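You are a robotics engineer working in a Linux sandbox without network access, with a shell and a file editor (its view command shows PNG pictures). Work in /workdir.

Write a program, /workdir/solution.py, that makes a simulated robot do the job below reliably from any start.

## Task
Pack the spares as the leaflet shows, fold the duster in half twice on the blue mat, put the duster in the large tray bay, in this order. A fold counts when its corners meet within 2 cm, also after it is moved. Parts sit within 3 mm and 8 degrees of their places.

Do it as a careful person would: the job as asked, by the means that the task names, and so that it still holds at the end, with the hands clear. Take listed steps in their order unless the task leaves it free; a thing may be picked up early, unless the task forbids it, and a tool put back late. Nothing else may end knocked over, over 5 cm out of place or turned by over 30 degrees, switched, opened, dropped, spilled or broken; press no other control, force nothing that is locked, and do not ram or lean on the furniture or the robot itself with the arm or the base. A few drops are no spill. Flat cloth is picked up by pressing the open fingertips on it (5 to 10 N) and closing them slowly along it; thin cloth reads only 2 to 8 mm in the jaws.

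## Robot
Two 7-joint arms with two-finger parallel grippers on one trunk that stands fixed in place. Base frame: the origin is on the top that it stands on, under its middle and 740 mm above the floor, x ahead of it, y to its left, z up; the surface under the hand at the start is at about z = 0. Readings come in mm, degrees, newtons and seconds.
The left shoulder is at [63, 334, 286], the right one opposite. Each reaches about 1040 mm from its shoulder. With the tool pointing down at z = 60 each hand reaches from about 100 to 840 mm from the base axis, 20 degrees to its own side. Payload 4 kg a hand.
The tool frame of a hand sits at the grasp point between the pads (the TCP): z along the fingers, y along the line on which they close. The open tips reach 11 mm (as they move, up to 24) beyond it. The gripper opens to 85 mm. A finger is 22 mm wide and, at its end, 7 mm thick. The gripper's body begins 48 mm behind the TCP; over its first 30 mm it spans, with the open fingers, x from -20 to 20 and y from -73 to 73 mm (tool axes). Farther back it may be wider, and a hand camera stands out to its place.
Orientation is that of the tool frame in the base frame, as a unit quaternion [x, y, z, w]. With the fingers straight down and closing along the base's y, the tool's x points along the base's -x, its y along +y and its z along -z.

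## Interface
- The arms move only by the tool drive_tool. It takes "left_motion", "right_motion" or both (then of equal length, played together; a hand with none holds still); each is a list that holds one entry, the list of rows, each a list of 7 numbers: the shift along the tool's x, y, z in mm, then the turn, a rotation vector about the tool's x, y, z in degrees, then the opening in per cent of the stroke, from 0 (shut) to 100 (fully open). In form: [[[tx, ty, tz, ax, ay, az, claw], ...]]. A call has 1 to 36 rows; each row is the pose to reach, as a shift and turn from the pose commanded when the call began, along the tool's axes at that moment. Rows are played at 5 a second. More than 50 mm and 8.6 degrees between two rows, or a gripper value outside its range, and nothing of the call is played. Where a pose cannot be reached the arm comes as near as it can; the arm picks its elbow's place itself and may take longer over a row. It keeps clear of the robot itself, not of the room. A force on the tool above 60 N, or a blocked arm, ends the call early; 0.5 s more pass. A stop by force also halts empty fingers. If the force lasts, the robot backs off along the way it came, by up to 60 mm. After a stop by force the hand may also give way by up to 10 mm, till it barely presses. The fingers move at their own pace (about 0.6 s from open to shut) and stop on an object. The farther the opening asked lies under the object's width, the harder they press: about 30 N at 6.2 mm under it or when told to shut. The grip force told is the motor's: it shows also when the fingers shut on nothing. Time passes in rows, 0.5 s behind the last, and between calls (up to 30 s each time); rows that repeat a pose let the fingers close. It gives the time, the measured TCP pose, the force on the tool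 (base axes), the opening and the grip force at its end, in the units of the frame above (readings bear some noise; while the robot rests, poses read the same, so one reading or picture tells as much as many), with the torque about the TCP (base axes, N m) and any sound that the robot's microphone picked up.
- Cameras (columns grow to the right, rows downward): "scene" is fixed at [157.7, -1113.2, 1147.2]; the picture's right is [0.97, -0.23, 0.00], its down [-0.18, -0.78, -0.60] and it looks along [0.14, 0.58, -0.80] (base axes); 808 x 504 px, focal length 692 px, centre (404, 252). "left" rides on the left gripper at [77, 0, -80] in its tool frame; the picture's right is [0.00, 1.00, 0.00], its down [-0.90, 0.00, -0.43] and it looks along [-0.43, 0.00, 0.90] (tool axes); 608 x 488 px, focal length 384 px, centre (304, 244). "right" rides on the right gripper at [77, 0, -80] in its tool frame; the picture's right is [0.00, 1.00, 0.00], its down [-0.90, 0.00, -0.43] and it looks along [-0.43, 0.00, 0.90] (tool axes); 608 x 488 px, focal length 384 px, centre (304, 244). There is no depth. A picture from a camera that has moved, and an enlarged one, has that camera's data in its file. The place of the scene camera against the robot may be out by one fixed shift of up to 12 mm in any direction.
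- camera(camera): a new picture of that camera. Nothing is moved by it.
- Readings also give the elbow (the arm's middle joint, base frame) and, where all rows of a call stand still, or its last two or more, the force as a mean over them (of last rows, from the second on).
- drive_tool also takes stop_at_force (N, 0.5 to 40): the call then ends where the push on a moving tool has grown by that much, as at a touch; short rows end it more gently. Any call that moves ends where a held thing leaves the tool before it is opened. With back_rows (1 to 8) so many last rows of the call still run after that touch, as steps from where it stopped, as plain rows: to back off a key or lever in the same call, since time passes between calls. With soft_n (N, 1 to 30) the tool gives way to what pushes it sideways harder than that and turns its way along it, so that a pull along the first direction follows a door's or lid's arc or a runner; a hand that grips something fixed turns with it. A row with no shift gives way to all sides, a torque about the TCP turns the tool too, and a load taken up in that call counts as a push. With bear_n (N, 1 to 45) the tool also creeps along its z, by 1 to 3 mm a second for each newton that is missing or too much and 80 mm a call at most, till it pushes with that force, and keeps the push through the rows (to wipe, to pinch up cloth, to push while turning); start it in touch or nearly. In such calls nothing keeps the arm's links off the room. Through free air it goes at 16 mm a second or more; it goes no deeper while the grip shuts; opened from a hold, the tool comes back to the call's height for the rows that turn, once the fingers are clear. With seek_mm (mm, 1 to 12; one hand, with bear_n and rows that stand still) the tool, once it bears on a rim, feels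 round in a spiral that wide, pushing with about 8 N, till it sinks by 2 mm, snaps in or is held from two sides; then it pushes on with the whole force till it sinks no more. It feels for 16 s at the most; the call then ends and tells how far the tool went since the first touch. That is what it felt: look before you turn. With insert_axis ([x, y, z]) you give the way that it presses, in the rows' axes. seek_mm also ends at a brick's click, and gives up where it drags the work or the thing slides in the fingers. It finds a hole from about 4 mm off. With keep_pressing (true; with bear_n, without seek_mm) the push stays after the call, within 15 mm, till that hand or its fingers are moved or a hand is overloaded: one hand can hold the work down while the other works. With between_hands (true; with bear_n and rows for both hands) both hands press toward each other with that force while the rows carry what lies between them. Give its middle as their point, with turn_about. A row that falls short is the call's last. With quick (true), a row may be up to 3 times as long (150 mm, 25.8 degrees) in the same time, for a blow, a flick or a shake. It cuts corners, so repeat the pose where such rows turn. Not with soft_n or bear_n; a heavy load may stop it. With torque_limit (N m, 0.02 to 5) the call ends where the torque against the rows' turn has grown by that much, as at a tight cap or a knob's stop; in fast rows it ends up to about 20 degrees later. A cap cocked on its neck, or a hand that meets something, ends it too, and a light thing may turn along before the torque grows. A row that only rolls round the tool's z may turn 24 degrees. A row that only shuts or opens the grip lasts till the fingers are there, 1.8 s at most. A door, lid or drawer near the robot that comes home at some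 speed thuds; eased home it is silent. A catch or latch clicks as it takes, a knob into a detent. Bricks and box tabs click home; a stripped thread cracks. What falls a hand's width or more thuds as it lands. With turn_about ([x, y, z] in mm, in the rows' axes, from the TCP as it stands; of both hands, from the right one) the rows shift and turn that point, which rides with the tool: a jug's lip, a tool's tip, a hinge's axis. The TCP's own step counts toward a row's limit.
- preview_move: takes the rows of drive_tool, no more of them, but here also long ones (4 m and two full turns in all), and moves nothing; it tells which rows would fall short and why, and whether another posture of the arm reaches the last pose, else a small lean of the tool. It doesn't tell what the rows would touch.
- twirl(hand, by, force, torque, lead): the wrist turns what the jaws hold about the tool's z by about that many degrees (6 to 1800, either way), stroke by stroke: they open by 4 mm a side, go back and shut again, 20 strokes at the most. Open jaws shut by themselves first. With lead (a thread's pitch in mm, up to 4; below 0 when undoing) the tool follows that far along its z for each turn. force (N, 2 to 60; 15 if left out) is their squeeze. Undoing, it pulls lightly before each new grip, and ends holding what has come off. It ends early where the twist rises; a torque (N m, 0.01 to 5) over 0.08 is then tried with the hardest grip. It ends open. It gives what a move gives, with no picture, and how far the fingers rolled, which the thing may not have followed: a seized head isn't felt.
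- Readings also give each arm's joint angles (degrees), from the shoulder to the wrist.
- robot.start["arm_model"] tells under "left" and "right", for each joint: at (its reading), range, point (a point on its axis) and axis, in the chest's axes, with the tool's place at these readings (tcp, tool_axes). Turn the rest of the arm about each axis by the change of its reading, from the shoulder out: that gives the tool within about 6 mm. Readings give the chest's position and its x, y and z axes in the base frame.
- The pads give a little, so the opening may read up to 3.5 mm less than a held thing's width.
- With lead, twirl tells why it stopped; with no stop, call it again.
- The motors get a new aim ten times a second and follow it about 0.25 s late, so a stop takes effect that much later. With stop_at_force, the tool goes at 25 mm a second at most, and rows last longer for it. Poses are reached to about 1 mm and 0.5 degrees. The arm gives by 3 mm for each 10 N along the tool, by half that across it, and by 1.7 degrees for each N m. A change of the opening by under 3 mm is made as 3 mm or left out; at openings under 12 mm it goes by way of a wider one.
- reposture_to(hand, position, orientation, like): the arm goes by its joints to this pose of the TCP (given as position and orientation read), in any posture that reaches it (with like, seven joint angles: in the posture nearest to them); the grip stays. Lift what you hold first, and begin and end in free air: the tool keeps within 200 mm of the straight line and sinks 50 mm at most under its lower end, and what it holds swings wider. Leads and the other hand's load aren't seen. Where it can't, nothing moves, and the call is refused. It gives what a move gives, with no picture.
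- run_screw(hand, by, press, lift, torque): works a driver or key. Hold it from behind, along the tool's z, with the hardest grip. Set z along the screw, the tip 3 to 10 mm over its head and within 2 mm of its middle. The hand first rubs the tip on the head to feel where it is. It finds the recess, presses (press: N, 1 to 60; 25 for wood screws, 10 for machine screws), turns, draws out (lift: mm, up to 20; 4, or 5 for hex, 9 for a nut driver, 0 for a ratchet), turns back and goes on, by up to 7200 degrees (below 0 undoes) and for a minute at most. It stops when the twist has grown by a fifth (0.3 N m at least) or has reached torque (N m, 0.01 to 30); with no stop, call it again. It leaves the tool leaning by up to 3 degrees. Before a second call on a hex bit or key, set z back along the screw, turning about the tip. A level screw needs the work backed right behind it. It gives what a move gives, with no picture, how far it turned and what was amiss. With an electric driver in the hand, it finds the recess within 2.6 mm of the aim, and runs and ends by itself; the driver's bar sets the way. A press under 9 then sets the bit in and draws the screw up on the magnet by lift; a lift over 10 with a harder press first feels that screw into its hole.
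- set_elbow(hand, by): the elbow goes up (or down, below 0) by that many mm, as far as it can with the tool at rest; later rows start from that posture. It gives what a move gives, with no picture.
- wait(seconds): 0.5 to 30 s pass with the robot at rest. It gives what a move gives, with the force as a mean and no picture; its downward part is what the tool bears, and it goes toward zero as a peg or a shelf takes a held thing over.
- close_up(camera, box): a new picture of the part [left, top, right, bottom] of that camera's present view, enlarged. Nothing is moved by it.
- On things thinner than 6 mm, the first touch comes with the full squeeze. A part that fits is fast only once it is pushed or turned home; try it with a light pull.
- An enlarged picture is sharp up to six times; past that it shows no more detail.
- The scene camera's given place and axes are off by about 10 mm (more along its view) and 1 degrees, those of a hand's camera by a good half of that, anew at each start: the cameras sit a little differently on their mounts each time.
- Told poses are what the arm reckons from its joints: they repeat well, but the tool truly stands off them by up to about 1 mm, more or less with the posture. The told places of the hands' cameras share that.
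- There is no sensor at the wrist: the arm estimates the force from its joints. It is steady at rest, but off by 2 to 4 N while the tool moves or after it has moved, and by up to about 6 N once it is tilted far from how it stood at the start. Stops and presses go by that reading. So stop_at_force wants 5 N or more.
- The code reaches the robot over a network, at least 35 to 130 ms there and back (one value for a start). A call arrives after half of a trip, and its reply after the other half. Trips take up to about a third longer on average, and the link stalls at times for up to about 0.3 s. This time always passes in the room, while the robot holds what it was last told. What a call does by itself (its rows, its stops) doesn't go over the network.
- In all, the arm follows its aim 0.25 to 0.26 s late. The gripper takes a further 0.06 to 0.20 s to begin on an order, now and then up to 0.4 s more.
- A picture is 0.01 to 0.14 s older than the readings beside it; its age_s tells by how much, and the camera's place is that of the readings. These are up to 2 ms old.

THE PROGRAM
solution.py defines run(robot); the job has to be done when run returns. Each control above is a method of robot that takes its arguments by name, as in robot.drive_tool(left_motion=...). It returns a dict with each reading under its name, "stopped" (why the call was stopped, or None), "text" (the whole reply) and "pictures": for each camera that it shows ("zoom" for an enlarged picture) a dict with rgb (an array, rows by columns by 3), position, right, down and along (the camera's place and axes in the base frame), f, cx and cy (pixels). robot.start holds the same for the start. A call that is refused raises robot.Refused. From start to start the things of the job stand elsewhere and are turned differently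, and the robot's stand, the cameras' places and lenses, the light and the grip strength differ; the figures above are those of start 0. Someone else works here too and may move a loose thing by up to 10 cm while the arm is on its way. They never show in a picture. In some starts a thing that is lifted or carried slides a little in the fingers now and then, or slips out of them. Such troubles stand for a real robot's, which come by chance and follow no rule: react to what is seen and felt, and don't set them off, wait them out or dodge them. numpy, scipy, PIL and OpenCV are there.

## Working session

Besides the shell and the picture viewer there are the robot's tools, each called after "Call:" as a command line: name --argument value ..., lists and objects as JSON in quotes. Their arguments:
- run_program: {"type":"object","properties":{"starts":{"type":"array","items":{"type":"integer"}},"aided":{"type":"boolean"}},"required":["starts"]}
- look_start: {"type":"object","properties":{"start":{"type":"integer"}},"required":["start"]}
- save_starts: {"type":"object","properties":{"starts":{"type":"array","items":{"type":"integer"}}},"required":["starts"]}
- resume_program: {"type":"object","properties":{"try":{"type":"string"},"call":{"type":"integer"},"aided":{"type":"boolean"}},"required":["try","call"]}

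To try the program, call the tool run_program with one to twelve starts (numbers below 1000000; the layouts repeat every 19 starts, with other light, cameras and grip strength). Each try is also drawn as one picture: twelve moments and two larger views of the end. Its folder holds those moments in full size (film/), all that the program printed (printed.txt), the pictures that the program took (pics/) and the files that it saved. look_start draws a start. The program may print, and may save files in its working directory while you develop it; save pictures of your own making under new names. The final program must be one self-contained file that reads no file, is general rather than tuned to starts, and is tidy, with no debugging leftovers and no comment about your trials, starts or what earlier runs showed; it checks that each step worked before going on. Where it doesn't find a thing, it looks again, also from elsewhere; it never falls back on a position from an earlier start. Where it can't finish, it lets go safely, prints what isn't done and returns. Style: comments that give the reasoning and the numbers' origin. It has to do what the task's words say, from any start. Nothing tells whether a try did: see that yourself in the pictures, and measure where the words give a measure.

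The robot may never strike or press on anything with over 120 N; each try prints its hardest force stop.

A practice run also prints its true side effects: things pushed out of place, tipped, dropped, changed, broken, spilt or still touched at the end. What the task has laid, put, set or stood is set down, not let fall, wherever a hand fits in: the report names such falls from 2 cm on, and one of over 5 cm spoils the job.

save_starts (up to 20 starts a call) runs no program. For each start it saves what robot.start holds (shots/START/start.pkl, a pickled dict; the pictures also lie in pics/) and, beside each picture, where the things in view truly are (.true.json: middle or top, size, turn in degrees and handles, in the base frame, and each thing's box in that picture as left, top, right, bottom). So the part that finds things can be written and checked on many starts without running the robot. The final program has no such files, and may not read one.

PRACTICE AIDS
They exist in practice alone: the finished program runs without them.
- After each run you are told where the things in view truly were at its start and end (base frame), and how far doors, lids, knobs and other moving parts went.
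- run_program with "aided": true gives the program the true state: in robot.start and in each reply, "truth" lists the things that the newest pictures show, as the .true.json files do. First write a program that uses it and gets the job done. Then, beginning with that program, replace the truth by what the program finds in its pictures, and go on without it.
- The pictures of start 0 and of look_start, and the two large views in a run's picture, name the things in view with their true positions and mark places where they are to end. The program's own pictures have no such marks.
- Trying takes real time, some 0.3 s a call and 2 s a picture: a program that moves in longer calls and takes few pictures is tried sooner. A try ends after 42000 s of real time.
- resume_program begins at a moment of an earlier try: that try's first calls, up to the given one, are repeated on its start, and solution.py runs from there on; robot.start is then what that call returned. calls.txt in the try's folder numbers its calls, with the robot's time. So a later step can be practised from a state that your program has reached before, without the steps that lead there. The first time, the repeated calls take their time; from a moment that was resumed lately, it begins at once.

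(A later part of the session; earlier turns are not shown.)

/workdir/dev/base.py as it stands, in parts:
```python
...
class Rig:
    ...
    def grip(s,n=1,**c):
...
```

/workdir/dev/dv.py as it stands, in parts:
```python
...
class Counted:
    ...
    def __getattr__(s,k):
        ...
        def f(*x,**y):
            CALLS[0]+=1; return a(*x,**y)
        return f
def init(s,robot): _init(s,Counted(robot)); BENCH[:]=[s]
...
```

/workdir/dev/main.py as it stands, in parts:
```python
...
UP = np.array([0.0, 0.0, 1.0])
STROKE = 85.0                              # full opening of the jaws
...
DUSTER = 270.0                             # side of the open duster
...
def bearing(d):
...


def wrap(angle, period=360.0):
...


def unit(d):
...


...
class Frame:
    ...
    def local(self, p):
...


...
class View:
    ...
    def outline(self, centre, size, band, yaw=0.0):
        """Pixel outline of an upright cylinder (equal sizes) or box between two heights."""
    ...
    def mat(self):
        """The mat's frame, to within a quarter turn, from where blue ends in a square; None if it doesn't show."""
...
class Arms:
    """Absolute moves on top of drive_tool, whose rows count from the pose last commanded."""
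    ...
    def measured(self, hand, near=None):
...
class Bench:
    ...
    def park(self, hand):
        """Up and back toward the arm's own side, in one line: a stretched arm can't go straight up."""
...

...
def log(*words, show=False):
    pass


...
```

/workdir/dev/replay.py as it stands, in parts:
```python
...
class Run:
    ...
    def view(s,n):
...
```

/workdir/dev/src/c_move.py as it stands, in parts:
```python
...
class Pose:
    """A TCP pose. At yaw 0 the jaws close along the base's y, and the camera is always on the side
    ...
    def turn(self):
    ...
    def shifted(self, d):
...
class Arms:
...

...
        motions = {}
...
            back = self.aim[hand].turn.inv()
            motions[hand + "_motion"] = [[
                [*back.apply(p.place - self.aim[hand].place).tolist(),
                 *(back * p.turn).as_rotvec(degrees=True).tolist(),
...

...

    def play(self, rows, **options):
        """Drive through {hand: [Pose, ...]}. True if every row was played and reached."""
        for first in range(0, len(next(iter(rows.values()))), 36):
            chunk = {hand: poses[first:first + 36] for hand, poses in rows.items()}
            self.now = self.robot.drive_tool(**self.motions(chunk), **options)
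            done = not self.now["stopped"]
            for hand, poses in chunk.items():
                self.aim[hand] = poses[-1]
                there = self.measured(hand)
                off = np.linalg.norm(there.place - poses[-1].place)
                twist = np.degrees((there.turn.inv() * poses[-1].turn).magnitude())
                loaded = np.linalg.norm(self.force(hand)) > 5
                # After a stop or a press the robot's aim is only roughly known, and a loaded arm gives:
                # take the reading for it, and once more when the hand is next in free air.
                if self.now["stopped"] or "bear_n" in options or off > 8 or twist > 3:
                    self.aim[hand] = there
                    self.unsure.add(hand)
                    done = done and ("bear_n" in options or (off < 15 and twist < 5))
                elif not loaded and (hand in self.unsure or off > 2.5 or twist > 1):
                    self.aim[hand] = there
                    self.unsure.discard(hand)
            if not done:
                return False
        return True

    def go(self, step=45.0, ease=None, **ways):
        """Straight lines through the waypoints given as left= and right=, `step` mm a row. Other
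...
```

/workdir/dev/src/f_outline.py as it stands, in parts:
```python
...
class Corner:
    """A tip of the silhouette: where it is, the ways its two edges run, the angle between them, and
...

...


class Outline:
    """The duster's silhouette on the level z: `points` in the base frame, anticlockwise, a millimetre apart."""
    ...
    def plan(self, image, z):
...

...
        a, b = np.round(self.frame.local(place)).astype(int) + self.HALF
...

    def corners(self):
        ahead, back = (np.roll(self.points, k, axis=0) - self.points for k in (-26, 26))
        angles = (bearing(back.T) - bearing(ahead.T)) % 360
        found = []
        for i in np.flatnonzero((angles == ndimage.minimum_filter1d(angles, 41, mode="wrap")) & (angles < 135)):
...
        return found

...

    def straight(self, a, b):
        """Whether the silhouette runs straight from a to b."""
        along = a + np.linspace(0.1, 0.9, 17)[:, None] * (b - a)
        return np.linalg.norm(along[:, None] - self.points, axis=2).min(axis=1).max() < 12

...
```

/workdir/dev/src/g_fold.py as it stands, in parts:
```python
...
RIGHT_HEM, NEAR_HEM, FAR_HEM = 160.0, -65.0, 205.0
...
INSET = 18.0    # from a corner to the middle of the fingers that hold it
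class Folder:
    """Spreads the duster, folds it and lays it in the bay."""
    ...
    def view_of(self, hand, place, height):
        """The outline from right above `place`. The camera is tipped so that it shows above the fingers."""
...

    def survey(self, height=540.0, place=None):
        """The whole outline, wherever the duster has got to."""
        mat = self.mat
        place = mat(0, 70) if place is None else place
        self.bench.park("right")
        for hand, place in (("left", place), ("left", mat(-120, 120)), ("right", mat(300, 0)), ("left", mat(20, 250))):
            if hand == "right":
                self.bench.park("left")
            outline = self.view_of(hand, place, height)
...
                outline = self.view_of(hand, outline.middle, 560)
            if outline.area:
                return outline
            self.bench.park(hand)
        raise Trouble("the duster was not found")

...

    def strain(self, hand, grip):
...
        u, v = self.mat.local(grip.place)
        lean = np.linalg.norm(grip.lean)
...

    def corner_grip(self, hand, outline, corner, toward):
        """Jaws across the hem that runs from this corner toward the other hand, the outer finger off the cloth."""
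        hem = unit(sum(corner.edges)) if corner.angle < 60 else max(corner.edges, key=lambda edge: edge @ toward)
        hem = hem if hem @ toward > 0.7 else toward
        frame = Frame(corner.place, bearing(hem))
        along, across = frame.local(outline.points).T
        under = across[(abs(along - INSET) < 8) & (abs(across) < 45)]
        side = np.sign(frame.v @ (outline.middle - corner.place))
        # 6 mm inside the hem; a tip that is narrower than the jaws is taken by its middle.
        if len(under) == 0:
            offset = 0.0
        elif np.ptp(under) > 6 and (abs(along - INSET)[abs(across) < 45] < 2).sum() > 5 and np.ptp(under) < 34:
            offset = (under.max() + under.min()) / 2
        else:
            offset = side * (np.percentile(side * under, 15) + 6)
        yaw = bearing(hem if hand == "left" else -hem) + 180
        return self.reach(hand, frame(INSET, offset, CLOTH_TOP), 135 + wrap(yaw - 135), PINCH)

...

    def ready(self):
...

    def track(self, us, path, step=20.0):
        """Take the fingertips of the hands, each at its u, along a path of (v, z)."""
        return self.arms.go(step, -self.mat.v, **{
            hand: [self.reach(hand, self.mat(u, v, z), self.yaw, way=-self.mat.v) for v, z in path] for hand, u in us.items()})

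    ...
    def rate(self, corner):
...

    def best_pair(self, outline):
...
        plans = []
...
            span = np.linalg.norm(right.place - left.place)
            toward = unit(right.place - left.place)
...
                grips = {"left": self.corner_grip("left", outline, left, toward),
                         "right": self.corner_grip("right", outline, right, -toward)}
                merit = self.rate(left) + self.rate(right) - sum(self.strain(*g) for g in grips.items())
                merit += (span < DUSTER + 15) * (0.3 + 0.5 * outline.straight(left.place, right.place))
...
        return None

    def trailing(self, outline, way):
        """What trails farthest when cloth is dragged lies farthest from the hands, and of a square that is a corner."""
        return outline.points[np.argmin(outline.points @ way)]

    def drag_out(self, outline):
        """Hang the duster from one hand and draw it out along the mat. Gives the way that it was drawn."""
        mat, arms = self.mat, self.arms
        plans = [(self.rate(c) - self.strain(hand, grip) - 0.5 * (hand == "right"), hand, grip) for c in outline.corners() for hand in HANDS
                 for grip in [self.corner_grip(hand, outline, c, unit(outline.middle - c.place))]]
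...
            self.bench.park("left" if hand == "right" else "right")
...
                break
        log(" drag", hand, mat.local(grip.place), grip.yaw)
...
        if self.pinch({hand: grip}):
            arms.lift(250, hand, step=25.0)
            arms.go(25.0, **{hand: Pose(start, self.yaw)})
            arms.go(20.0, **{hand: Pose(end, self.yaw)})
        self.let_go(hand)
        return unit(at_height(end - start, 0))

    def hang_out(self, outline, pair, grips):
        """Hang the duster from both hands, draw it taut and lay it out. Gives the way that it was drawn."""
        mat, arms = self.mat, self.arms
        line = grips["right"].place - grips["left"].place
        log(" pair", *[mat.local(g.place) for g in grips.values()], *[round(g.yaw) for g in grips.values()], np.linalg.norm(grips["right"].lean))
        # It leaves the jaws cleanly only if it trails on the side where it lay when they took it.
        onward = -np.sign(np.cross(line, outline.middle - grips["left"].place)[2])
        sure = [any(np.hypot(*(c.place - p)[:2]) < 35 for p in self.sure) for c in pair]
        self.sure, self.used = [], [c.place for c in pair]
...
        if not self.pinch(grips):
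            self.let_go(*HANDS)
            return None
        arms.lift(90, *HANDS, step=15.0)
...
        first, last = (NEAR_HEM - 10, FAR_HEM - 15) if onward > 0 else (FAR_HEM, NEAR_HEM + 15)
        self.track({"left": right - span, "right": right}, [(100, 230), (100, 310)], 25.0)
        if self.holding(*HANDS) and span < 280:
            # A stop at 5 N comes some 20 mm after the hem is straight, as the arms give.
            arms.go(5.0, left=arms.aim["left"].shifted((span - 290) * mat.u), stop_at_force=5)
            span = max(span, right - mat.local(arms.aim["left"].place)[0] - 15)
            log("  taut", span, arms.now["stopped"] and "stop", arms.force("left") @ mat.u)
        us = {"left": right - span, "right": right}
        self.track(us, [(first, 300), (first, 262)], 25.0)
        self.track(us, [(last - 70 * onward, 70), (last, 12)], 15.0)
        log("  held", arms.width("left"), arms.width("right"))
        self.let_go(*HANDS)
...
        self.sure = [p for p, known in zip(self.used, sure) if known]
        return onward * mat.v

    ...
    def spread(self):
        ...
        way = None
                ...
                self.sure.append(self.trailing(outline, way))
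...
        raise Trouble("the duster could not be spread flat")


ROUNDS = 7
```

View /workdir/tmp/m.png

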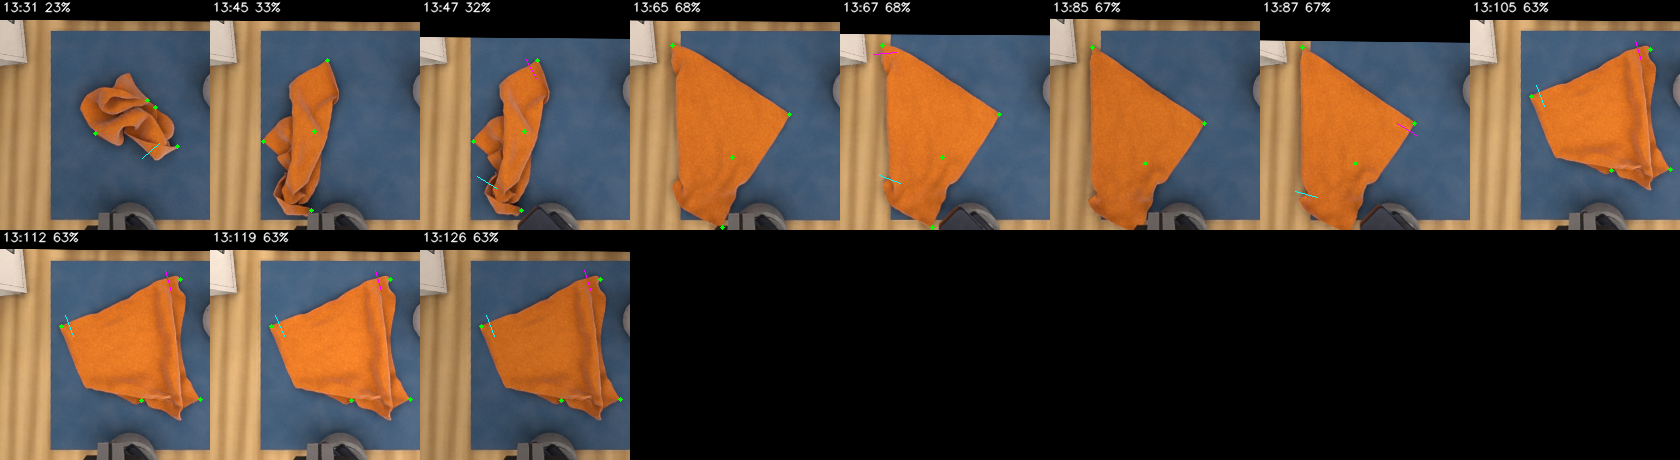

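```bash
cd /workdir
sed -n '106,112p' runs/044_start13/calls.txt | cut -c1-220; awk 'NR>=47&&NR<=66{printf "%s %s %s | ",$1,$2,$3}' runs/044_start13/calls.txt
python3 - <<'E'
p='dev/src/c_move.py'; s=open(p).read()
old=s[s.index('    def play(self'):s.index('            self.now = self.robot.drive_tool')]
new='''    def motions(self, rows):
        """{hand: [Pose, ...]} as the robot takes it: along the tool's axes, from the pose last commanded."""
        motions = {}
        for hand, poses in rows.items():
            back = self.aim[hand].turn.inv()
            motions[hand + "_motion"] = [[
                [*back.apply(p.place - self.aim[hand].place).tolist(),
                 *(back * p.turn).as_rotvec(degrees=True).tolist(),
                 float(np.clip((p.gap or 0) / STROKE * 100, 0, 100))] for p in poses]]
        return motions

    def can(self, rows):
        """Whether the arms could pass through {hand: [Pose, ...]}, by the robot's own reckoning."""
        return "fall short" not in self.robot.preview_move(**self.motions(rows))["text"]

    def play(self, rows, **options):
        """Drive through {hand: [Pose, ...]}. True if every row was played and reached."""
        for first in range(0, len(next(iter(rows.values()))), 36):
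            chunk = {hand: poses[first:first + 36] for hand, poses in rows.items()}
'''
s=s.replace(old,new).replace('drive_tool(**motions, **options)','drive_tool(**self.motions(chunk), **options)')
open(p,'w').write(s)

p='dev/src/f_outline.py'; s=open(p).read()
s=s.replace('''    how like a square corner of one flat layer it is (0 to 1)."""

    def __init__(self, place, edges, angle, clean):
        self.place, self.edges, self.angle, self.clean = place, edges, angle, clean
''','''    how like a square corner of one flat layer it is (0 to 1). A place on a hem may stand in for the
    corner that lies `short` mm farther on."""

    def __init__(self, place, edges, angle, clean, short=0.0):
        self.place, self.edges, self.angle, self.clean, self.short = place, edges, angle, clean, short
''')
old=s[s.index('    def corners(self)'):s.index('    def straight(')]
new='''    def likeness(self, place, inward, angle, radius):
        """How well the cloth round `place` agrees with a flat wedge of that angle: overlap over union."""
        u, v = np.mgrid[-radius:radius + 1, -radius:radius + 1]
        near = np.hypot(u, v) < radius
        wedge = near & (abs(wrap(bearing((u, v)) - inward)) < angle / 2)
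        a, b = np.round(self.frame.local(place)).astype(int) + self.HALF
        mask, flat = (np.pad(m, radius)[a:a + len(u), b:b + len(u)] for m in (self.mask, self.flat))
        return (flat & wedge).sum() / (mask & near | wedge).sum()

    def corners(self):
        ahead, back = (np.roll(self.points, k, axis=0) - self.points for k in (-26, 26))
        angles = (bearing(back.T) - bearing(ahead.T)) % 360
        found = []
        for i in np.flatnonzero((angles == ndimage.minimum_filter1d(angles, 41, mode="wrap")) & (angles < 135)):
            ring = np.roll(self.points, -i, axis=0)
            found.append(Corner(ring[0], [unit(ring[40 * k] - ring[6 * k]) for k in (1, -1)], angles[i],
                                self.likeness(ring[0], bearing(ahead[i]) + angles[i] / 2, 90, 50)))
        return found

    def pairs(self):
        """Places that two hands might take: any two tips, or a clean corner and a place far along its hem.
        The corner at that hem's end is often doubled over, and only falls open if it is left free."""
        corners = self.corners()
        pairs = [(a, b) for a in corners for b in corners if a is not b]
        for corner in (c for c in corners if c.clean > 0.6):
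            ring = np.roll(self.points, -np.linalg.norm(self.points - corner.place, axis=1).argmin(), axis=0)
            for k in (1, -1):
                end, held = ring[240 * k % len(ring)], ring[220 * k % len(ring)]
                if np.linalg.norm(end - corner.place) > 232 and self.straight(corner.place, end):
                    back = unit(ring[190 * k] - end)
                    stand_in = Corner(end, [back], 180, self.likeness(held, bearing(back) - 90 * k, 180, 32), DUSTER - 240)
                    pairs += [(corner, stand_in), (stand_in, corner)]
        return pairs

'''
s=s.replace(old,new); open(p,'w').write(s)

p='dev/src/g_fold.py'; s=open(p).read()
old=s[s.index('    def strain('):s.index('    def corner_grip(')]
new='''    def strain(self, hand, grip):
        """How awkward a grip is, from 0 on; infinite if the hand would be too near the tray or the leaflet."""
        u, v = self.mat.local(grip.place)
        lean = np.linalg.norm(grip.lean)
        clear = u < 188 and v < (220 if u > -20 else 300) and lean < 36 and np.hypot(*grip.place[:2]) > 80
        return lean / 100 + max(abs(grip.yaw - 110) - 60, 0) / 200 if clear else np.inf

'''
s=s.replace(old,new)
old=s[s.index('    def ready('):s.index('    def track(')]
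new='''    def ready(self):
        """Poses from which the hands can get to any grips side by side."""
        return {"left": Pose(self.mat(-80, 100, 220), self.yaw), "right": Pose(self.mat(160, 100, 220), self.yaw)}

'''
s=s.replace(old,new).replace('        self.ready()\n','        arms.go(**self.ready())\n')
old=s[s.index('    def best_pair('):s.index('    def trailing(')]
new='''    def best_pair(self, outline):
        """The two places most likely to be the ends of one hem, and the grips for them; None if there are none."""
        plans = []
        for left, right in outline.pairs():
            span = np.linalg.norm(right.place - left.place)
            toward = unit(right.place - left.place)
            # Side by side the hands need 195 mm, and the arms can cross only a little.
            if span > 195 + 2 * INSET and toward[1] < 0.5:
                grips = {"left": self.corner_grip("left", outline, left, toward),
                         "right": self.corner_grip("right", outline, right, -toward)}
                merit = self.rate(left) + self.rate(right) - sum(self.strain(*g) for g in grips.items())
                merit += (span < DUSTER + 15) * (0.3 + 0.5 * outline.straight(left.place, right.place))
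                plans.append((merit, (left, right), grips))
        for merit, pair, grips in sorted((p for p in plans if p[0] > -np.inf), key=lambda plan: -plan[0])[:8]:
            if self.arms.can({hand: [self.ready()[hand], grip.shifted(85 * UP), grip] for hand, grip in grips.items()}):
                log(" merit", merit, *[c.clean for c in pair], *[c.short for c in pair])
                return pair, grips
            log(" cannot", merit, *[self.mat.local(g.place) for g in grips.values()])
        return None

'''
s=s.replace(old,new)
s=s.replace('''        _, hand, grip = max(plans, key=lambda plan: plan[0])
        log(" drag", hand, mat.local(grip.place), grip.yaw)
        self.bench.park("left" if hand == "right" else "right")
        start, end = (mat(150, 70, 400), mat(-150, 130, 40)) if hand == "left" else (mat(-90, 130, 400), mat(165, 110, 40))
        self.sure, self.used = [], [end]
''','''        for _, hand, grip in sorted(plans, key=lambda plan: -plan[0]):
            self.bench.park("left" if hand == "right" else "right")
            if arms.can({hand: [grip.shifted(85 * UP), grip]}):
                break
        log(" drag", hand, mat.local(grip.place), grip.yaw)
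        start, end = (mat(150, 40, 400), mat(-140, 180, 40)) if hand == "left" else (mat(-90, 130, 400), mat(165, 110, 40))
        self.sure, self.used = [], []
''')
s=s.replace("span, right = min(np.hypot(*line[:2]), 290), RIGHT_HEM - INSET\n","span, right = min(np.hypot(*line[:2]), 290), RIGHT_HEM - INSET - pair[1].short\n")
s=s.replace("self.used = [mat(us[\"left\"] - INSET, last + 15 * onward), mat(RIGHT_HEM, last + 15 * onward)]","self.used = [mat(u, last + 15 * onward) for u in (right - span - INSET - pair[0].short, RIGHT_HEM)]")
s=s.replace('''            merit, pair, grips = self.best_pair(outline)
            way = self.drag_out(outline) if pair is None else self.hang_out(outline, pair, grips)
''','''            plan = self.best_pair(outline)
            way = self.drag_out(outline) if plan is None else self.hang_out(outline, *plan)
''')
s=s.replace("def survey(self, height=500.0","def survey(self, height=540.0").replace("place = mat(*SPOT) if place is None","place = mat(0, 70) if place is None").replace("ROUNDS = 8","ROUNDS = 7")
s=s.replace("SPOT = (RIGHT_HEM - DUSTER / 2, (NEAR_HEM + FAR_HEM) / 2)\n","")
s=s.replace("            self.bench.park(hand)\n        raise","            self.bench.park(hand)\n        raise").replace("self.view_of(hand, outline.middle, 540)","self.view_of(hand, outline.middle, 560)")
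s=s.replace("if outline.area and not outline.whole:","if outline.area and not outline.whole and np.hypot(*(outline.middle - place)[:2]) > 40:")
open(p,'w').write(s)
E
bash dev/build.sh; python3 - <<'E'
import sys; sys.path.insert(0,'/workdir/dev')
from replay import *
main.log=print
r=Run('044_start13')
f=Folder.__new__(Folder); f.mat=r.b.mat; f.sure=f.used=[]; f.yaw=135
class A:
    def can(s,x): return False
f.arms=A()
for n in (67,105):
    o=Outline(r.view(n),5); print(n,[(r.b.mat.local(c.place).round().tolist(),round(c.angle),round(float(c.clean),2)) for c in o.corners()]); f.best_pair(o)
E
```

```text
106 239.2 s drive_tool
107 242.9 s drive_tool
108 244.2 s drive_tool
109 245.0 s drive_tool
110 248.2 s drive_tool
111 251.1 s drive_tool
112 251.2 s camera
47 86.3 s | 48 89.2 s | 49 92.2 s | 50 94.8 s | 51 97.0 s | 52 98.2 s | 53 100.4 s | 54 101.5 s | 55 111.1 s | 56 112.8 s | 57 116.4 s | 58 119.1 s | 59 121.7 s | 60 127.5 s | 61 129.0 s | 62 131.0 s | 63 134.2 s | 64 136.5 s | 65 136.6 s | 66 137.8 s | 67 [([22.0, -27.0], 99, 0.86), ([162.0, 206.0], 73, 0.54), ([-122.0, 204.0], 133, 0.54), ([-203.0, 110.0], 89, 0.81)]
 cannot 2.468927517241373 [28.5 -9.4] [139.4 159.3]
 cannot 2.399447693110811 [-158.5   94.2] [ 2.6 -9.5]
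 cannot 2.3282596288558146 [28.5 -9.4] [152.4 190.2]
 cannot 2.1714847121844003 [-184.5  106.1] [ 2.6 -9.5]
 cannot 2.1041187749037915 [139.4 159.3] [33.3 -2.5]
 cannot 2.0853334355920277 [-108.   191.3] [144.6 200.9]
 cannot 2.0437096270176482 [152.4 190.2] [33.3 -2.5]
 cannot 1.7479121445491759 [-184.5  106.1] [144.6 200.9]
105 [([-86.0, -106.0], 93, 0.25), ([158.0, -62.0], 88, 0.56), ([59.0, 169.0], 90, 0.81), ([-62.0, 119.0], 131, 0.68), ([-125.0, -65.0], 91, 0.27)]
 cannot 2.30610186363649 [ 59.7 150.3] [146.  -36.4]
 cannot 2.183081115170899 [ 59.7 150.3] [141.9 -23.5]
 cannot 1.4720867959372115 [-27.7 132.5] [146.  -36.4]
 cannot 1.4615130252672262 [-73.1 -91.9] [ 44.4 158. ]
 cannot 1.3451242152574479 [-112.3  -51.4] [ 44.4 158. ]
 cannot 1.2524457816367545 [-103.8  -69. ] [147.2 -56.3]
 cannot 1.2259882622770888 [-73.1 -91.9] [147.2 -56.3]
 cannot 0.7476965335539651 [ 44.4 158. ] [-108.6  -43.9]
```

Call:
run_program --starts '[13,0,14,6]' --aided true

```text
start 13: the program ran to its end; ended at 358 s after 156 calls; force stops 0; side effects: none; picture: runs/045_start13/film.png
truly, at the start (base frame, mm): spares tray middle [354.0, -403.0, 12.0], turned -45.0 degrees; red wire nozzle middle [559.0, -437.0, 23.0], turned -19.0 degrees; yellow wire nozzle middle [373.0, -596.0, 23.0], turned -33.0 degrees; green wire nozzle middle [507.0, -633.0, 23.0], turned -28.0 degrees; spare sensor middle [578.0, -351.0, 23.0], turned -45.0 degrees; oil dropper middle [514.0, -552.0, 37.0], turned -20.0 degrees; grease pot middle [398.0, -645.0, 16.0], turned -48.0 degrees; test wire spool middle [493.0, -475.0, 17.0], turned -36.0 degrees; fuse pack middle [449.0, -601.0, 16.0], turned -58.0 degrees; duster middle [148.0, -157.0, 23.0], its own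 corners [[51.0, -182.0, 16.0], [137.0, -205.0, 5.0], [158.0, -205.0, 18.0], [185.0, -83.0, 4.0]], 24% lying open; blue mat top [124.0, -166.0, 3.0], turned -45.0 degrees; large tray bay top [309.0, -448.0, 4.0], turned -45.0 degrees; leaflet middle [603.0, -146.0, 133.0], turned -39.0 degrees
truly, at the end (base frame, mm): spares tray middle [354.0, -403.0, 12.0], turned -45.0 degrees; red wire nozzle middle [559.0, -437.0, 23.0], turned -19.0 degrees; yellow wire nozzle middle [373.0, -596.0, 23.0], turned -33.0 degrees; green wire nozzle middle [507.0, -633.0, 23.0], turned -28.0 degrees; spare sensor middle [578.0, -351.0, 23.0], turned -45.0 degrees; oil dropper middle [514.0, -552.0, 37.0], turned -20.0 degrees; grease pot middle [398.0, -645.0, 16.0], turned -48.0 degrees; test wire spool middle [493.0, -475.0, 17.0], turned -36.0 degrees; fuse pack middle [449.0, -601.0, 16.0], turned -58.0 degrees; duster middle [245.0, -45.0, 18.0], its own corners [[365.0, -140.0, 17.0], [242.0, -126.0, 15.0], [205.0, -75.0, 16.0], [156.0, -1.0, 15.0]], 23% lying open; blue mat top [124.0, -166.0, 3.0], turned -45.0 degrees; large tray bay top [309.0, -448.0, 4.0], turned -45.0 degrees; leaflet middle [603.0, -146.0, 133.0], turned -39.0 degrees
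the duster could not be spread flat

start 0: the program ran to its end; ended at 359 s after 158 calls; force stops 0; side effects: pressed on cell spares with the arm or base; picture: runs/045_start0/film.png
truly, at the start (base frame, mm): spares tray middle [389.0, -438.0, 12.0], turned -45.0 degrees; red wire nozzle middle [608.0, -462.0, 23.0], turned -26.0 degrees; yellow wire nozzle middle [434.0, -600.0, 23.0], turned -18.0 degrees; green wire nozzle middle [576.0, -572.0, 23.0], turned -57.0 degrees; spare sensor middle [660.0, -409.0, 23.0], turned -68.0 degrees; oil dropper middle [600.0, -630.0, 37.0], turned -82.0 degrees; grease pot middle [521.0, -691.0, 16.0], turned -14.0 degrees; test wire spool middle [541.0, -516.0, 17.0], turned -57.0 degrees; fuse pack middle [497.0, -552.0, 16.0], turned -34.0 degrees; duster middle [184.0, -192.0, 23.0], its own corners [[86.0, -217.0, 16.0], [173.0, -241.0, 5.0], [193.0, -240.0, 18.0], [220.0, -118.0, 4.0]], 24% lying open; blue mat top [159.0, -202.0, 3.0], turned -45.0 degrees; large tray bay top [344.0, -483.0, 4.0], turned -45.0 degrees; leaflet middle [567.0, -94.0, 133.0], turned -63.0 degrees
truly, at the end (base frame, mm): spares tray middle [389.0, -438.0, 12.0], turned -45.0 degrees; red wire nozzle middle [608.0, -462.0, 23.0], turned -26.0 degrees; yellow wire nozzle middle [434.0, -600.0, 23.0], turned -18.0 degrees; green wire nozzle middle [576.0, -572.0, 23.0], turned -57.0 degrees; spare sensor middle [660.0, -409.0, 23.0], turned -68.0 degrees; oil dropper middle [600.0, -630.0, 37.0], turned -82.0 degrees; grease pot middle [521.0, -691.0, 16.0], turned -14.0 degrees; test wire spool middle [541.0, -516.0, 17.0], turned -57.0 degrees; fuse pack middle [497.0, -552.0, 16.0], turned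 -34.0 degrees; duster middle [222.0, -157.0, 6.0], its own corners [[201.0, -342.0, 5.0], [412.0, -176.0, 14.0], [243.0, 27.0, 11.0], [52.0, -151.0, 22.0]], 92% lying open; blue mat top [159.0, -202.0, 3.0], turned -45.0 degrees; large tray bay top [344.0, -483.0, 4.0], turned -45.0 degrees; leaflet middle [567.0, -94.0, 133.0], turned -63.0 degrees
the duster could not be spread flat

start 14: the program ran to its end; ended at 356 s after 160 calls; force stops 0; side effects: none; picture: runs/045_start14/film.png
truly, at the start (base frame, mm): spares tray middle [354.0, -403.0, 12.0], turned -45.0 degrees; red wire nozzle middle [533.0, -618.0, 23.0], turned -32.0 degrees; yellow wire nozzle middle [360.0, -636.0, 23.0], turned -33.0 degrees; green wire nozzle middle [491.0, -592.0, 23.0], turned -45.0 degrees; spare sensor middle [532.0, -480.0, 23.0], turned -50.0 degrees; oil dropper middle [661.0, -452.0, 37.0], turned -53.0 degrees; grease pot middle [431.0, -642.0, 16.0], turned -54.0 degrees; test wire spool middle [595.0, -417.0, 17.0], turned -19.0 degrees; fuse pack middle [493.0, -501.0, 16.0], turned -59.0 degrees; duster middle [148.0, -157.0, 23.0], its own corners [[51.0, -182.0, 16.0], [137.0, -205.0, 5.0], [158.0, -205.0, 18.0], [185.0, -83.0, 4.0]], 24% lying open; blue mat top [124.0, -166.0, 3.0], turned -45.0 degrees; large tray bay top [309.0, -448.0, 4.0], turned -45.0 degrees; leaflet middle [593.0, -137.0, 133.0], turned -58.0 degrees
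truly, at the end (base frame, mm): spares tray middle [354.0, -403.0, 12.0], turned -45.0 degrees; red wire nozzle middle [533.0, -618.0, 23.0], turned -32.0 degrees; yellow wire nozzle middle [360.0, -636.0, 23.0], turned -33.0 degrees; green wire nozzle middle [491.0, -592.0, 23.0], turned -45.0 degrees; spare sensor middle [532.0, -480.0, 23.0], turned -50.0 degrees; oil dropper middle [661.0, -452.0, 37.0], turned -53.0 degrees; grease pot middle [431.0, -642.0, 16.0], turned -54.0 degrees; test wire spool middle [595.0, -417.0, 17.0], turned -19.0 degrees; fuse pack middle [493.0, -501.0, 16.0], turned -59.0 degrees; duster middle [257.0, -71.0, 13.0], its own corners [[168.0, 52.0, 41.0], [266.0, -131.0, 15.0], [296.0, -131.0, 4.0], [170.0, -113.0, 37.0]], 38% lying open; blue mat top [124.0, -166.0, 3.0], turned -45.0 degrees; large tray bay top [309.0, -448.0, 4.0], turned -45.0 degrees; leaflet middle [593.0, -137.0, 133.0], turned -58.0 degrees
the duster could not be spread flat

start 6: the program ran to its end; ended at 329 s after 141 calls; force stops 0; side effects: none; picture: runs/045_start6/film.png
truly, at the start (base frame, mm): spares tray middle [389.0, -438.0, 12.0], turned -45.0 degrees; red wire nozzle middle [615.0, -474.0, 23.0], turned -31.0 degrees; yellow wire nozzle middle [413.0, -666.0, 23.0], turned -77.0 degrees; green wire nozzle middle [561.0, -465.0, 23.0], turned -75.0 degrees; spare sensor middle [615.0, -416.0, 23.0], turned -34.0 degrees; oil dropper middle [577.0, -654.0, 37.0], turned -20.0 degrees; grease pot middle [475.0, -701.0, 16.0], turned -46.0 degrees; test wire spool middle [552.0, -525.0, 17.0], turned -35.0 degrees; fuse pack middle [452.0, -638.0, 16.0], turned -69.0 degrees; duster middle [184.0, -192.0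, 23.0], its own corners [[86.0, -217.0, 16.0], [173.0, -241.0, 5.0], [193.0, -240.0, 18.0], [220.0, -118.0, 4.0]], 24% lying open; blue mat top [159.0, -201.0, 3.0], turned -45.0 degrees; large tray bay top [344.0, -483.0, 4.0], turned -45.0 degrees; leaflet middle [606.0, -135.0, 133.0], turned -55.0 degrees
truly, at the end (base frame, mm): spares tray middle [389.0, -438.0, 12.0], turned -45.0 degrees; red wire nozzle middle [615.0, -474.0, 23.0], turned -31.0 degrees; yellow wire nozzle middle [413.0, -666.0, 23.0], turned -77.0 degrees; green wire nozzle middle [561.0, -465.0, 23.0], turned -75.0 degrees; spare sensor middle [615.0, -416.0, 23.0], turned -34.0 degrees; oil dropper middle [577.0, -654.0, 37.0], turned -20.0 degrees; grease pot middle [475.0, -701.0, 16.0], turned -46.0 degrees; test wire spool middle [552.0, -525.0, 17.0], turned -35.0 degrees; fuse pack middle [452.0, -638.0, 16.0], turned -69.0 degrees; duster middle [221.0, -157.0, 5.0], its own corners [[408.0, -160.0, 1.0], [232.0, 23.0, 20.0], [30.0, -153.0, 14.0], [221.0, -345.0, 12.0]], 96% lying open; blue mat top [159.0, -201.0, 3.0], turned -45.0 degrees; large tray bay top [344.0, -483.0, 4.0], turned -45.0 degrees
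```

```bash
cd /workdir; python3 dev/tiles.py 0.95 8 '045_*'; for r in runs/045_*; do echo $r; grep -E "pinched|taut|held|cannot" $r/log.txt | sed 's/  */ /g; s/[(),]//g; s/'"'"'//g' | tr '\n' ' '; echo; done
```

```text
runs/045_start0
[38] pinched l 30 3.9 [54] pinched l 31 4.8 r 29 1.7 [57] taut 268.29 stop 5.94 [59] held 2 1.7 [73] pinched l 28 2.5 r 25 2.0 [76] taut 231.8 stop 2.9 [78] held 2.5 2 [84] cannot 2.8 [-70.4 156.2] [-96. -36.6] [85] cannot 2.78 [-66.4 177.1] [-96. -36.6] [94] pinched l 28 2.5 r 29 2.0 [97] taut 195.45 stop 1.2 [99] held 2.5 1.7 [113] pinched l 28 2.5 r 31 3.6 [116] taut 275 None 0.78 [118] held 2.5 2.8 [132] pinched l 30 5.9 r 30 2.5 [135] taut 206.37 stop 3.61 [137] held 2 2.8 [143] cannot 2.41 [158.6 161.5] [165.1 -32.7] [151] pinched l 28 5.3 r 30 2.0 [154] taut 231.03 stop 2.9 [156] held 2.8 2 
runs/045_start13
[38] pinched l 30 7.6 [54] pinched l 32 1.2 r 28 2.4 [58] held 0 2.4 [74] pinched l 30 10.4 r 31 2.4 [77] taut 275 None 4.88 [79] held 9.2 2.4 [93] pinched l 29 8.0 r 28 4.4 [96] taut 260.93 stop 2.47 [98] held 2.8 2.4 [111] pinched l 29 2.0 r 28 7.2 [114] taut 221.12 stop -0.99 [116] held 1.6 2.4 [130] pinched l 32 5.6 r 28 8.4 [133] taut 257.25 stop 4.03 [135] held 2.8 2.4 [149] pinched l 29 25.6 r 26 23.2 [152] taut 242.4 stop 1.34 [154] held 3.2 4.8 
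runs/045_start14
[38] pinched l 30 3.5 [54] pinched l 32 5.1 r 29 1.6 [57] taut 267.18 stop 3.75 [59] held 4.5 1.6 [65] cannot 2.51 [ -0.7 127.2] [137. -33.] [66] cannot 1.84 [-153.2 -35.2] [-20.2 131.2] [67] cannot 1.43 [-20.2 131.2] [-153.2 -35.2] [76] pinched l 30 4.5 r 30 1.9 [80] held 3.8 1.9 [86] cannot 2.97 [ -4.8 110.1] [115.1 -41.3] [87] cannot 2.73 [ -4.8 110.1] [113.4 -39.4] [88] cannot 2.69 [ -3.3 107.9] [115.1 -41.3] [96] pinched l 28 4.8 r 30 1.9 [100] held 4.5 1.9 [106] cannot 2 [ -5.4 107.5] [104.4 -46.6] [107] cannot 1.68 [ -5.4 107.5] [109.6 -46.6] [116] pinched l 30 32.6 r 29 31.7 [120] held 2.9 0 [133] pinched l 32 7.0 r 29 2.6 [136] taut 217.04 stop 1.34 [138] held 5.1 2.6 [153] pinched l 31 3.2 r 31 5.8 [156] taut 239.53 stop 3.96 [158] held 2.9 2.6 
runs/045_start6
[38] pinched l 30 5.1 [55] pinched l 26 2.0 r 29 4.8 [58] taut 233.38 stop 3.32 [60] held 2 1.7 [74] pinched l 28 4.1 r 27 4.1 [77] taut 239.82 stop -0.71 [79] held 2.4 2.4 [93] pinched l 31 2.7 r 28 2.4 [96] taut 202.54 stop 2.4 [98] held 2 2.4 [112] pinched l 29 4.4 r 31 2.0 [115] taut 235.64 stop 2.97 [117] held 2 2 [131] pinched l 28 2.4 r 30 3.1 [134] taut 241.44 stop 1.69 [136] held 2.4 2 
```

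View /workdir/tmp/m.png

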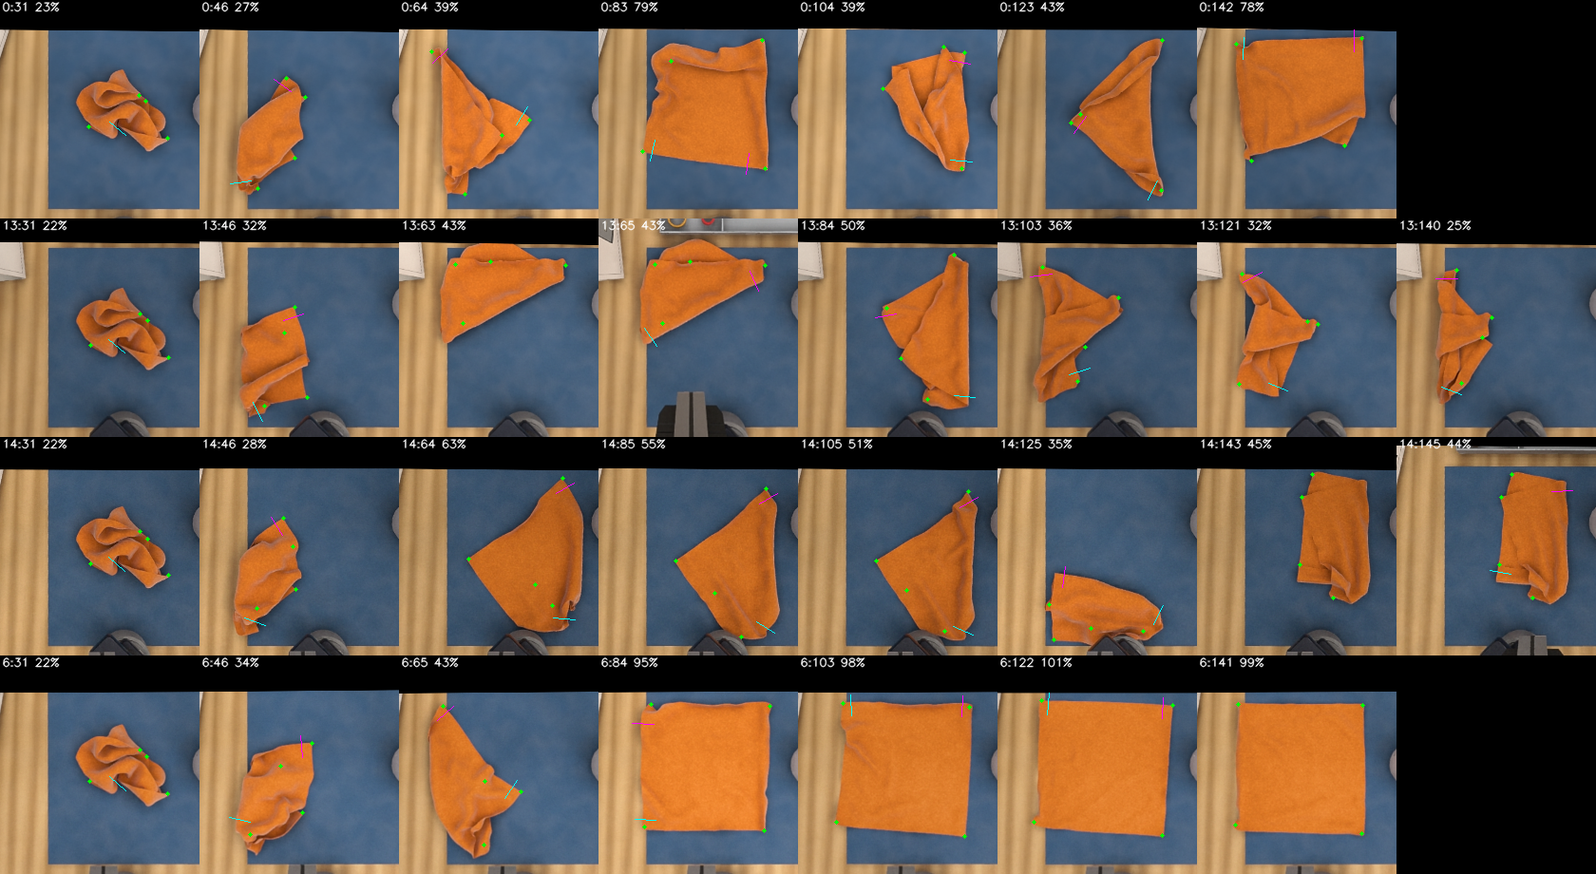

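```bash
cd /workdir
tail -n +3 runs/045_start0/log.txt | grep -E "pair|merit" | cut -c1-100; grep flat runs/045_start6/log.txt | tail -4; grep -E "pair" runs/045_start1[34]/log.txt | cut -c12-100; sed -n '86,103p' runs/045_start0/calls.txt | tr '\n' '|' | cut -c1-900; ls runs/045_start0/film; cat runs/045_start0/printed.txt; sed -n '146,153p' runs/045_start13/calls.txt | tr '\n' '|'
```

```text
[47]  merit 1.6 0.29 0.41 0 0
[47]  pair [-132.7  203.8] [ 70.5 115.6] 141 101 0
[65]  merit 2 0.85 0.1 0 0
[65]  pair [ 6.4 32.2] [133.5 204.4] 193 178 0
[86]  merit 2.72 0.86 0.88 0 30
[86]  pair [-66.4 177.1] [-93.8 -16.4] 34 38 17.5
[105]  merit 2.21 0.63 0.47 0 0
[105]  pair [-88.9 -53. ] [129.8 -52.3] 130 125 28.5
[124]  merit 1.8 0.29 0.56 0 0
[124]  pair [-149.8  -36.5] [-12.6 117.7] 199 190 0
[144]  merit 2.35 0.46 0.83 0 0
[144]  pair [149.4 193.3] [165.1 -32.7] 42 45 17.5
[84]  flat? 0.95 [265.2 254.5 262.8 274.1] [14.   3.5  0.7  0.6] 17.52 0.92
[103]  flat? 0.98 [261.6 271.  272.  261.2] [0.9 3.1 2.4 3.1] 13.46 0.94
[122]  flat? 1.01 [266.9 263.7 276.  281.3] [3.5 2.2 2.6 3.4] 11.42 0.96
[141]  flat? 0.99 [266.1 269.  272.6 265.8] [3.7 1.9 4.  2.3] 6.89 0.95
art13/log.txt:[47]  pair [-155.6  167.6] [43.3 92.8] 71 154 0
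art13/log.txt:[66]  pair [  1.8 181. ] [115.5 -27.9] 77 69 26.5
art13/log.txt:[85]  pair [-124.5  -60.3] [ 45.6 106.4] 131 145 0
art13/log.txt:[104]  pair [-70.8 118.3] [131.4 199.1] 151 142 0
art13/log.txt:[122]  pair [-104.2  120.2] [127.4 173.9] 112 165 0
art13/log.txt:[141]  pair [-112.7  174.6] [123.7 185.4] 115 134 0
art14/log.txt:[47]  pair [-138.3  174.1] [ 63.2 128.5] 116 78 0
art14/log.txt:[68]  pair [-131.6  -57.3] [151.4 -53.7] 130 167 26
art14/log.txt:[89]  pair [-150.3  -61.5] [130.6 -60.6] 101 166 30
art14/log.txt:[108]  pair [-157.3  -57. ] [122.7 -63.7] 110 166 32
art14/log.txt:[126]  pair [-124.  -48.] [-44.  151.5] 199 217 0
art14/log.txt:[146]  pair [-33.5  72.1] [148.6 -57.4] 125 138 32
86 177.5 s preview_move|87 180.1 s drive_tool|88 185.3 s drive_tool|89 187.6 s drive_tool|90 190.0 s drive_tool|91 191.1 s drive_tool|92 193.1 s drive_tool|93 194.1 s drive_tool|94 198.4 s drive_tool|95 200.0 s drive_tool|96 204.2 s drive_tool|97 205.3 s drive_tool|98 206.2 s drive_tool|99 210.8 s drive_tool|100 212.8 s drive_tool|101 214.8 s drive_tool|102 217.1 s drive_tool|103 220.1 s drive_tool|
00_0s.png
01_19s.png
02_46s.png
03_69s.png
04_93s.png
05_115s.png
06_146s.png
07_177s.png
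08_211s.png
09_259s.png
10_321s.png
11_359s.png
the duster could not be spread flat
146 331.3 s drive_tool|147 333.7 s drive_tool|148 334.8 s drive_tool|149 337.6 s drive_tool|150 340.0 s drive_tool|151 343.2 s drive_tool|152 345.2 s drive_tool|153 347.9 s drive_tool|
```

View /workdir/runs/045_start0/film.png

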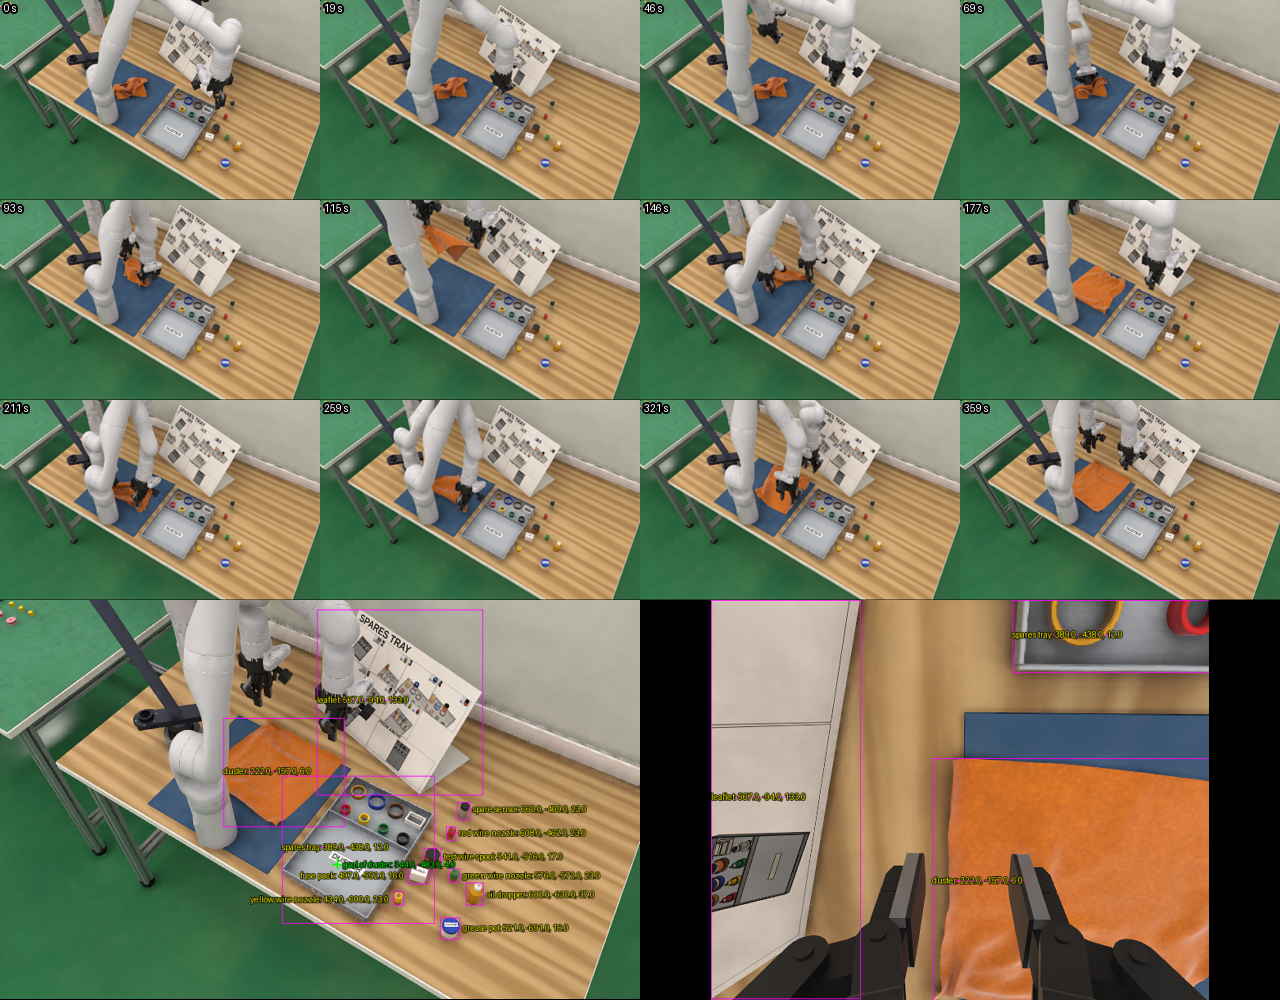

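```bash
cd /workdir && python3 - <<'E'
p='dev/dv.py'; s=open(p).read()
s=s.replace('''            CALLS[0]+=1; return a(*x,**y)
''','''            CALLS[0]+=1; r=a(*x,**y)
            if k=='drive_tool':
                st=r['stopped']; note=[]
                if st and 'as was asked' not in st: note.append(st[:150])
                for h in main.HANDS:
                    F=np.array(r[h+'_contact_force'])
                    if np.linalg.norm(F)>12: note.append(f'{h} F {F}')
                    if r[h+'_elbow'][2]<260: note.append(f"{h} elbow {r[h+'_elbow']}")
                note+=[f'{q}: {str(r[q])[:100]}' for q in r if not q.startswith(('left_','right_','chest','time_s','text','truth','pictures','stopped','left joints allow','right joints allow'))]
                if note: log('  !!',*note)
            return r
''')
s+='''_play=main.Arms.play
def play(s,rows,**o):
    ok=_play(s,rows,**o)
    if not ok and not s.now['stopped']: log('  !! short',*[(h[0],(s.measured(h).place-r[-1].place).round().tolist()) for h,r in rows.items()])
    return ok
main.Arms.play=play
'''
open(p,'w').write(s)
E
cat > solution.py <<'E'
def run(robot):
    print({k:v for k,v in robot.wait(seconds=0.5).items() if 'elbow' in k or 'angles' in k})
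E
```

```text
(no output)
```

Call:
resume_program --try "045_start0" --call 82 --aided true

```text
start 0: the program ran to its end; ended at 178 s after 1 calls; force stops 0; side effects: none; picture: runs/046_start0/film.png
truly, at the start (base frame, mm): spares tray middle [389.0, -438.0, 12.0], turned -45.0 degrees; red wire nozzle middle [608.0, -462.0, 23.0], turned -26.0 degrees; yellow wire nozzle middle [434.0, -600.0, 23.0], turned -18.0 degrees; green wire nozzle middle [576.0, -572.0, 23.0], turned -57.0 degrees; spare sensor middle [660.0, -409.0, 23.0], turned -68.0 degrees; oil dropper middle [600.0, -630.0, 37.0], turned -82.0 degrees; grease pot middle [521.0, -691.0, 16.0], turned -14.0 degrees; test wire spool middle [541.0, -516.0, 17.0], turned -57.0 degrees; fuse pack middle [497.0, -552.0, 16.0], turned -34.0 degrees; duster middle [184.0, -192.0, 23.0], its own corners [[86.0, -217.0, 16.0], [173.0, -241.0, 5.0], [193.0, -240.0, 18.0], [220.0, -118.0, 4.0]], 24% lying open; blue mat top [159.0, -202.0, 3.0], turned -45.0 degrees; large tray bay top [344.0, -483.0, 4.0], turned -45.0 degrees; leaflet middle [567.0, -94.0, 133.0], turned -63.0 degrees
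truly, at the end (base frame, mm): spares tray middle [389.0, -438.0, 12.0], turned -45.0 degrees; red wire nozzle middle [608.0, -462.0, 23.0], turned -26.0 degrees; yellow wire nozzle middle [434.0, -600.0, 23.0], turned -18.0 degrees; green wire nozzle middle [576.0, -572.0, 23.0], turned -57.0 degrees; spare sensor middle [660.0, -409.0, 23.0], turned -68.0 degrees; oil dropper middle [600.0, -630.0, 37.0], turned -82.0 degrees; grease pot middle [521.0, -691.0, 16.0], turned -14.0 degrees; test wire spool middle [541.0, -516.0, 17.0], turned -57.0 degrees; fuse pack middle [497.0, -552.0, 16.0], turned -34.0 degrees; duster middle [224.0, -192.0, 9.0], its own corners [[342.0, -192.0, 11.0], [237.0, -359.0, 5.0], [42.0, -171.0, 4.0], [250.0, -15.0, 3.0]], 77% lying open; blue mat top [159.0, -202.0, 3.0], turned -45.0 degrees; large tray bay top [344.0, -483.0, 4.0], turned -45.0 degrees
{'left_joint angles': [71.9, 12.9, -13.1, 68.1, 10.9, 89.6, -38.8], 'left_elbow': [94.1, 244.0, 696.0], 'right_joint angles': [-2.3, 10.8, 23.6, 90.8, -4.2, 79.2, -18.4], 'right_elbow': [141.0, -339.0, 699.0]}
```

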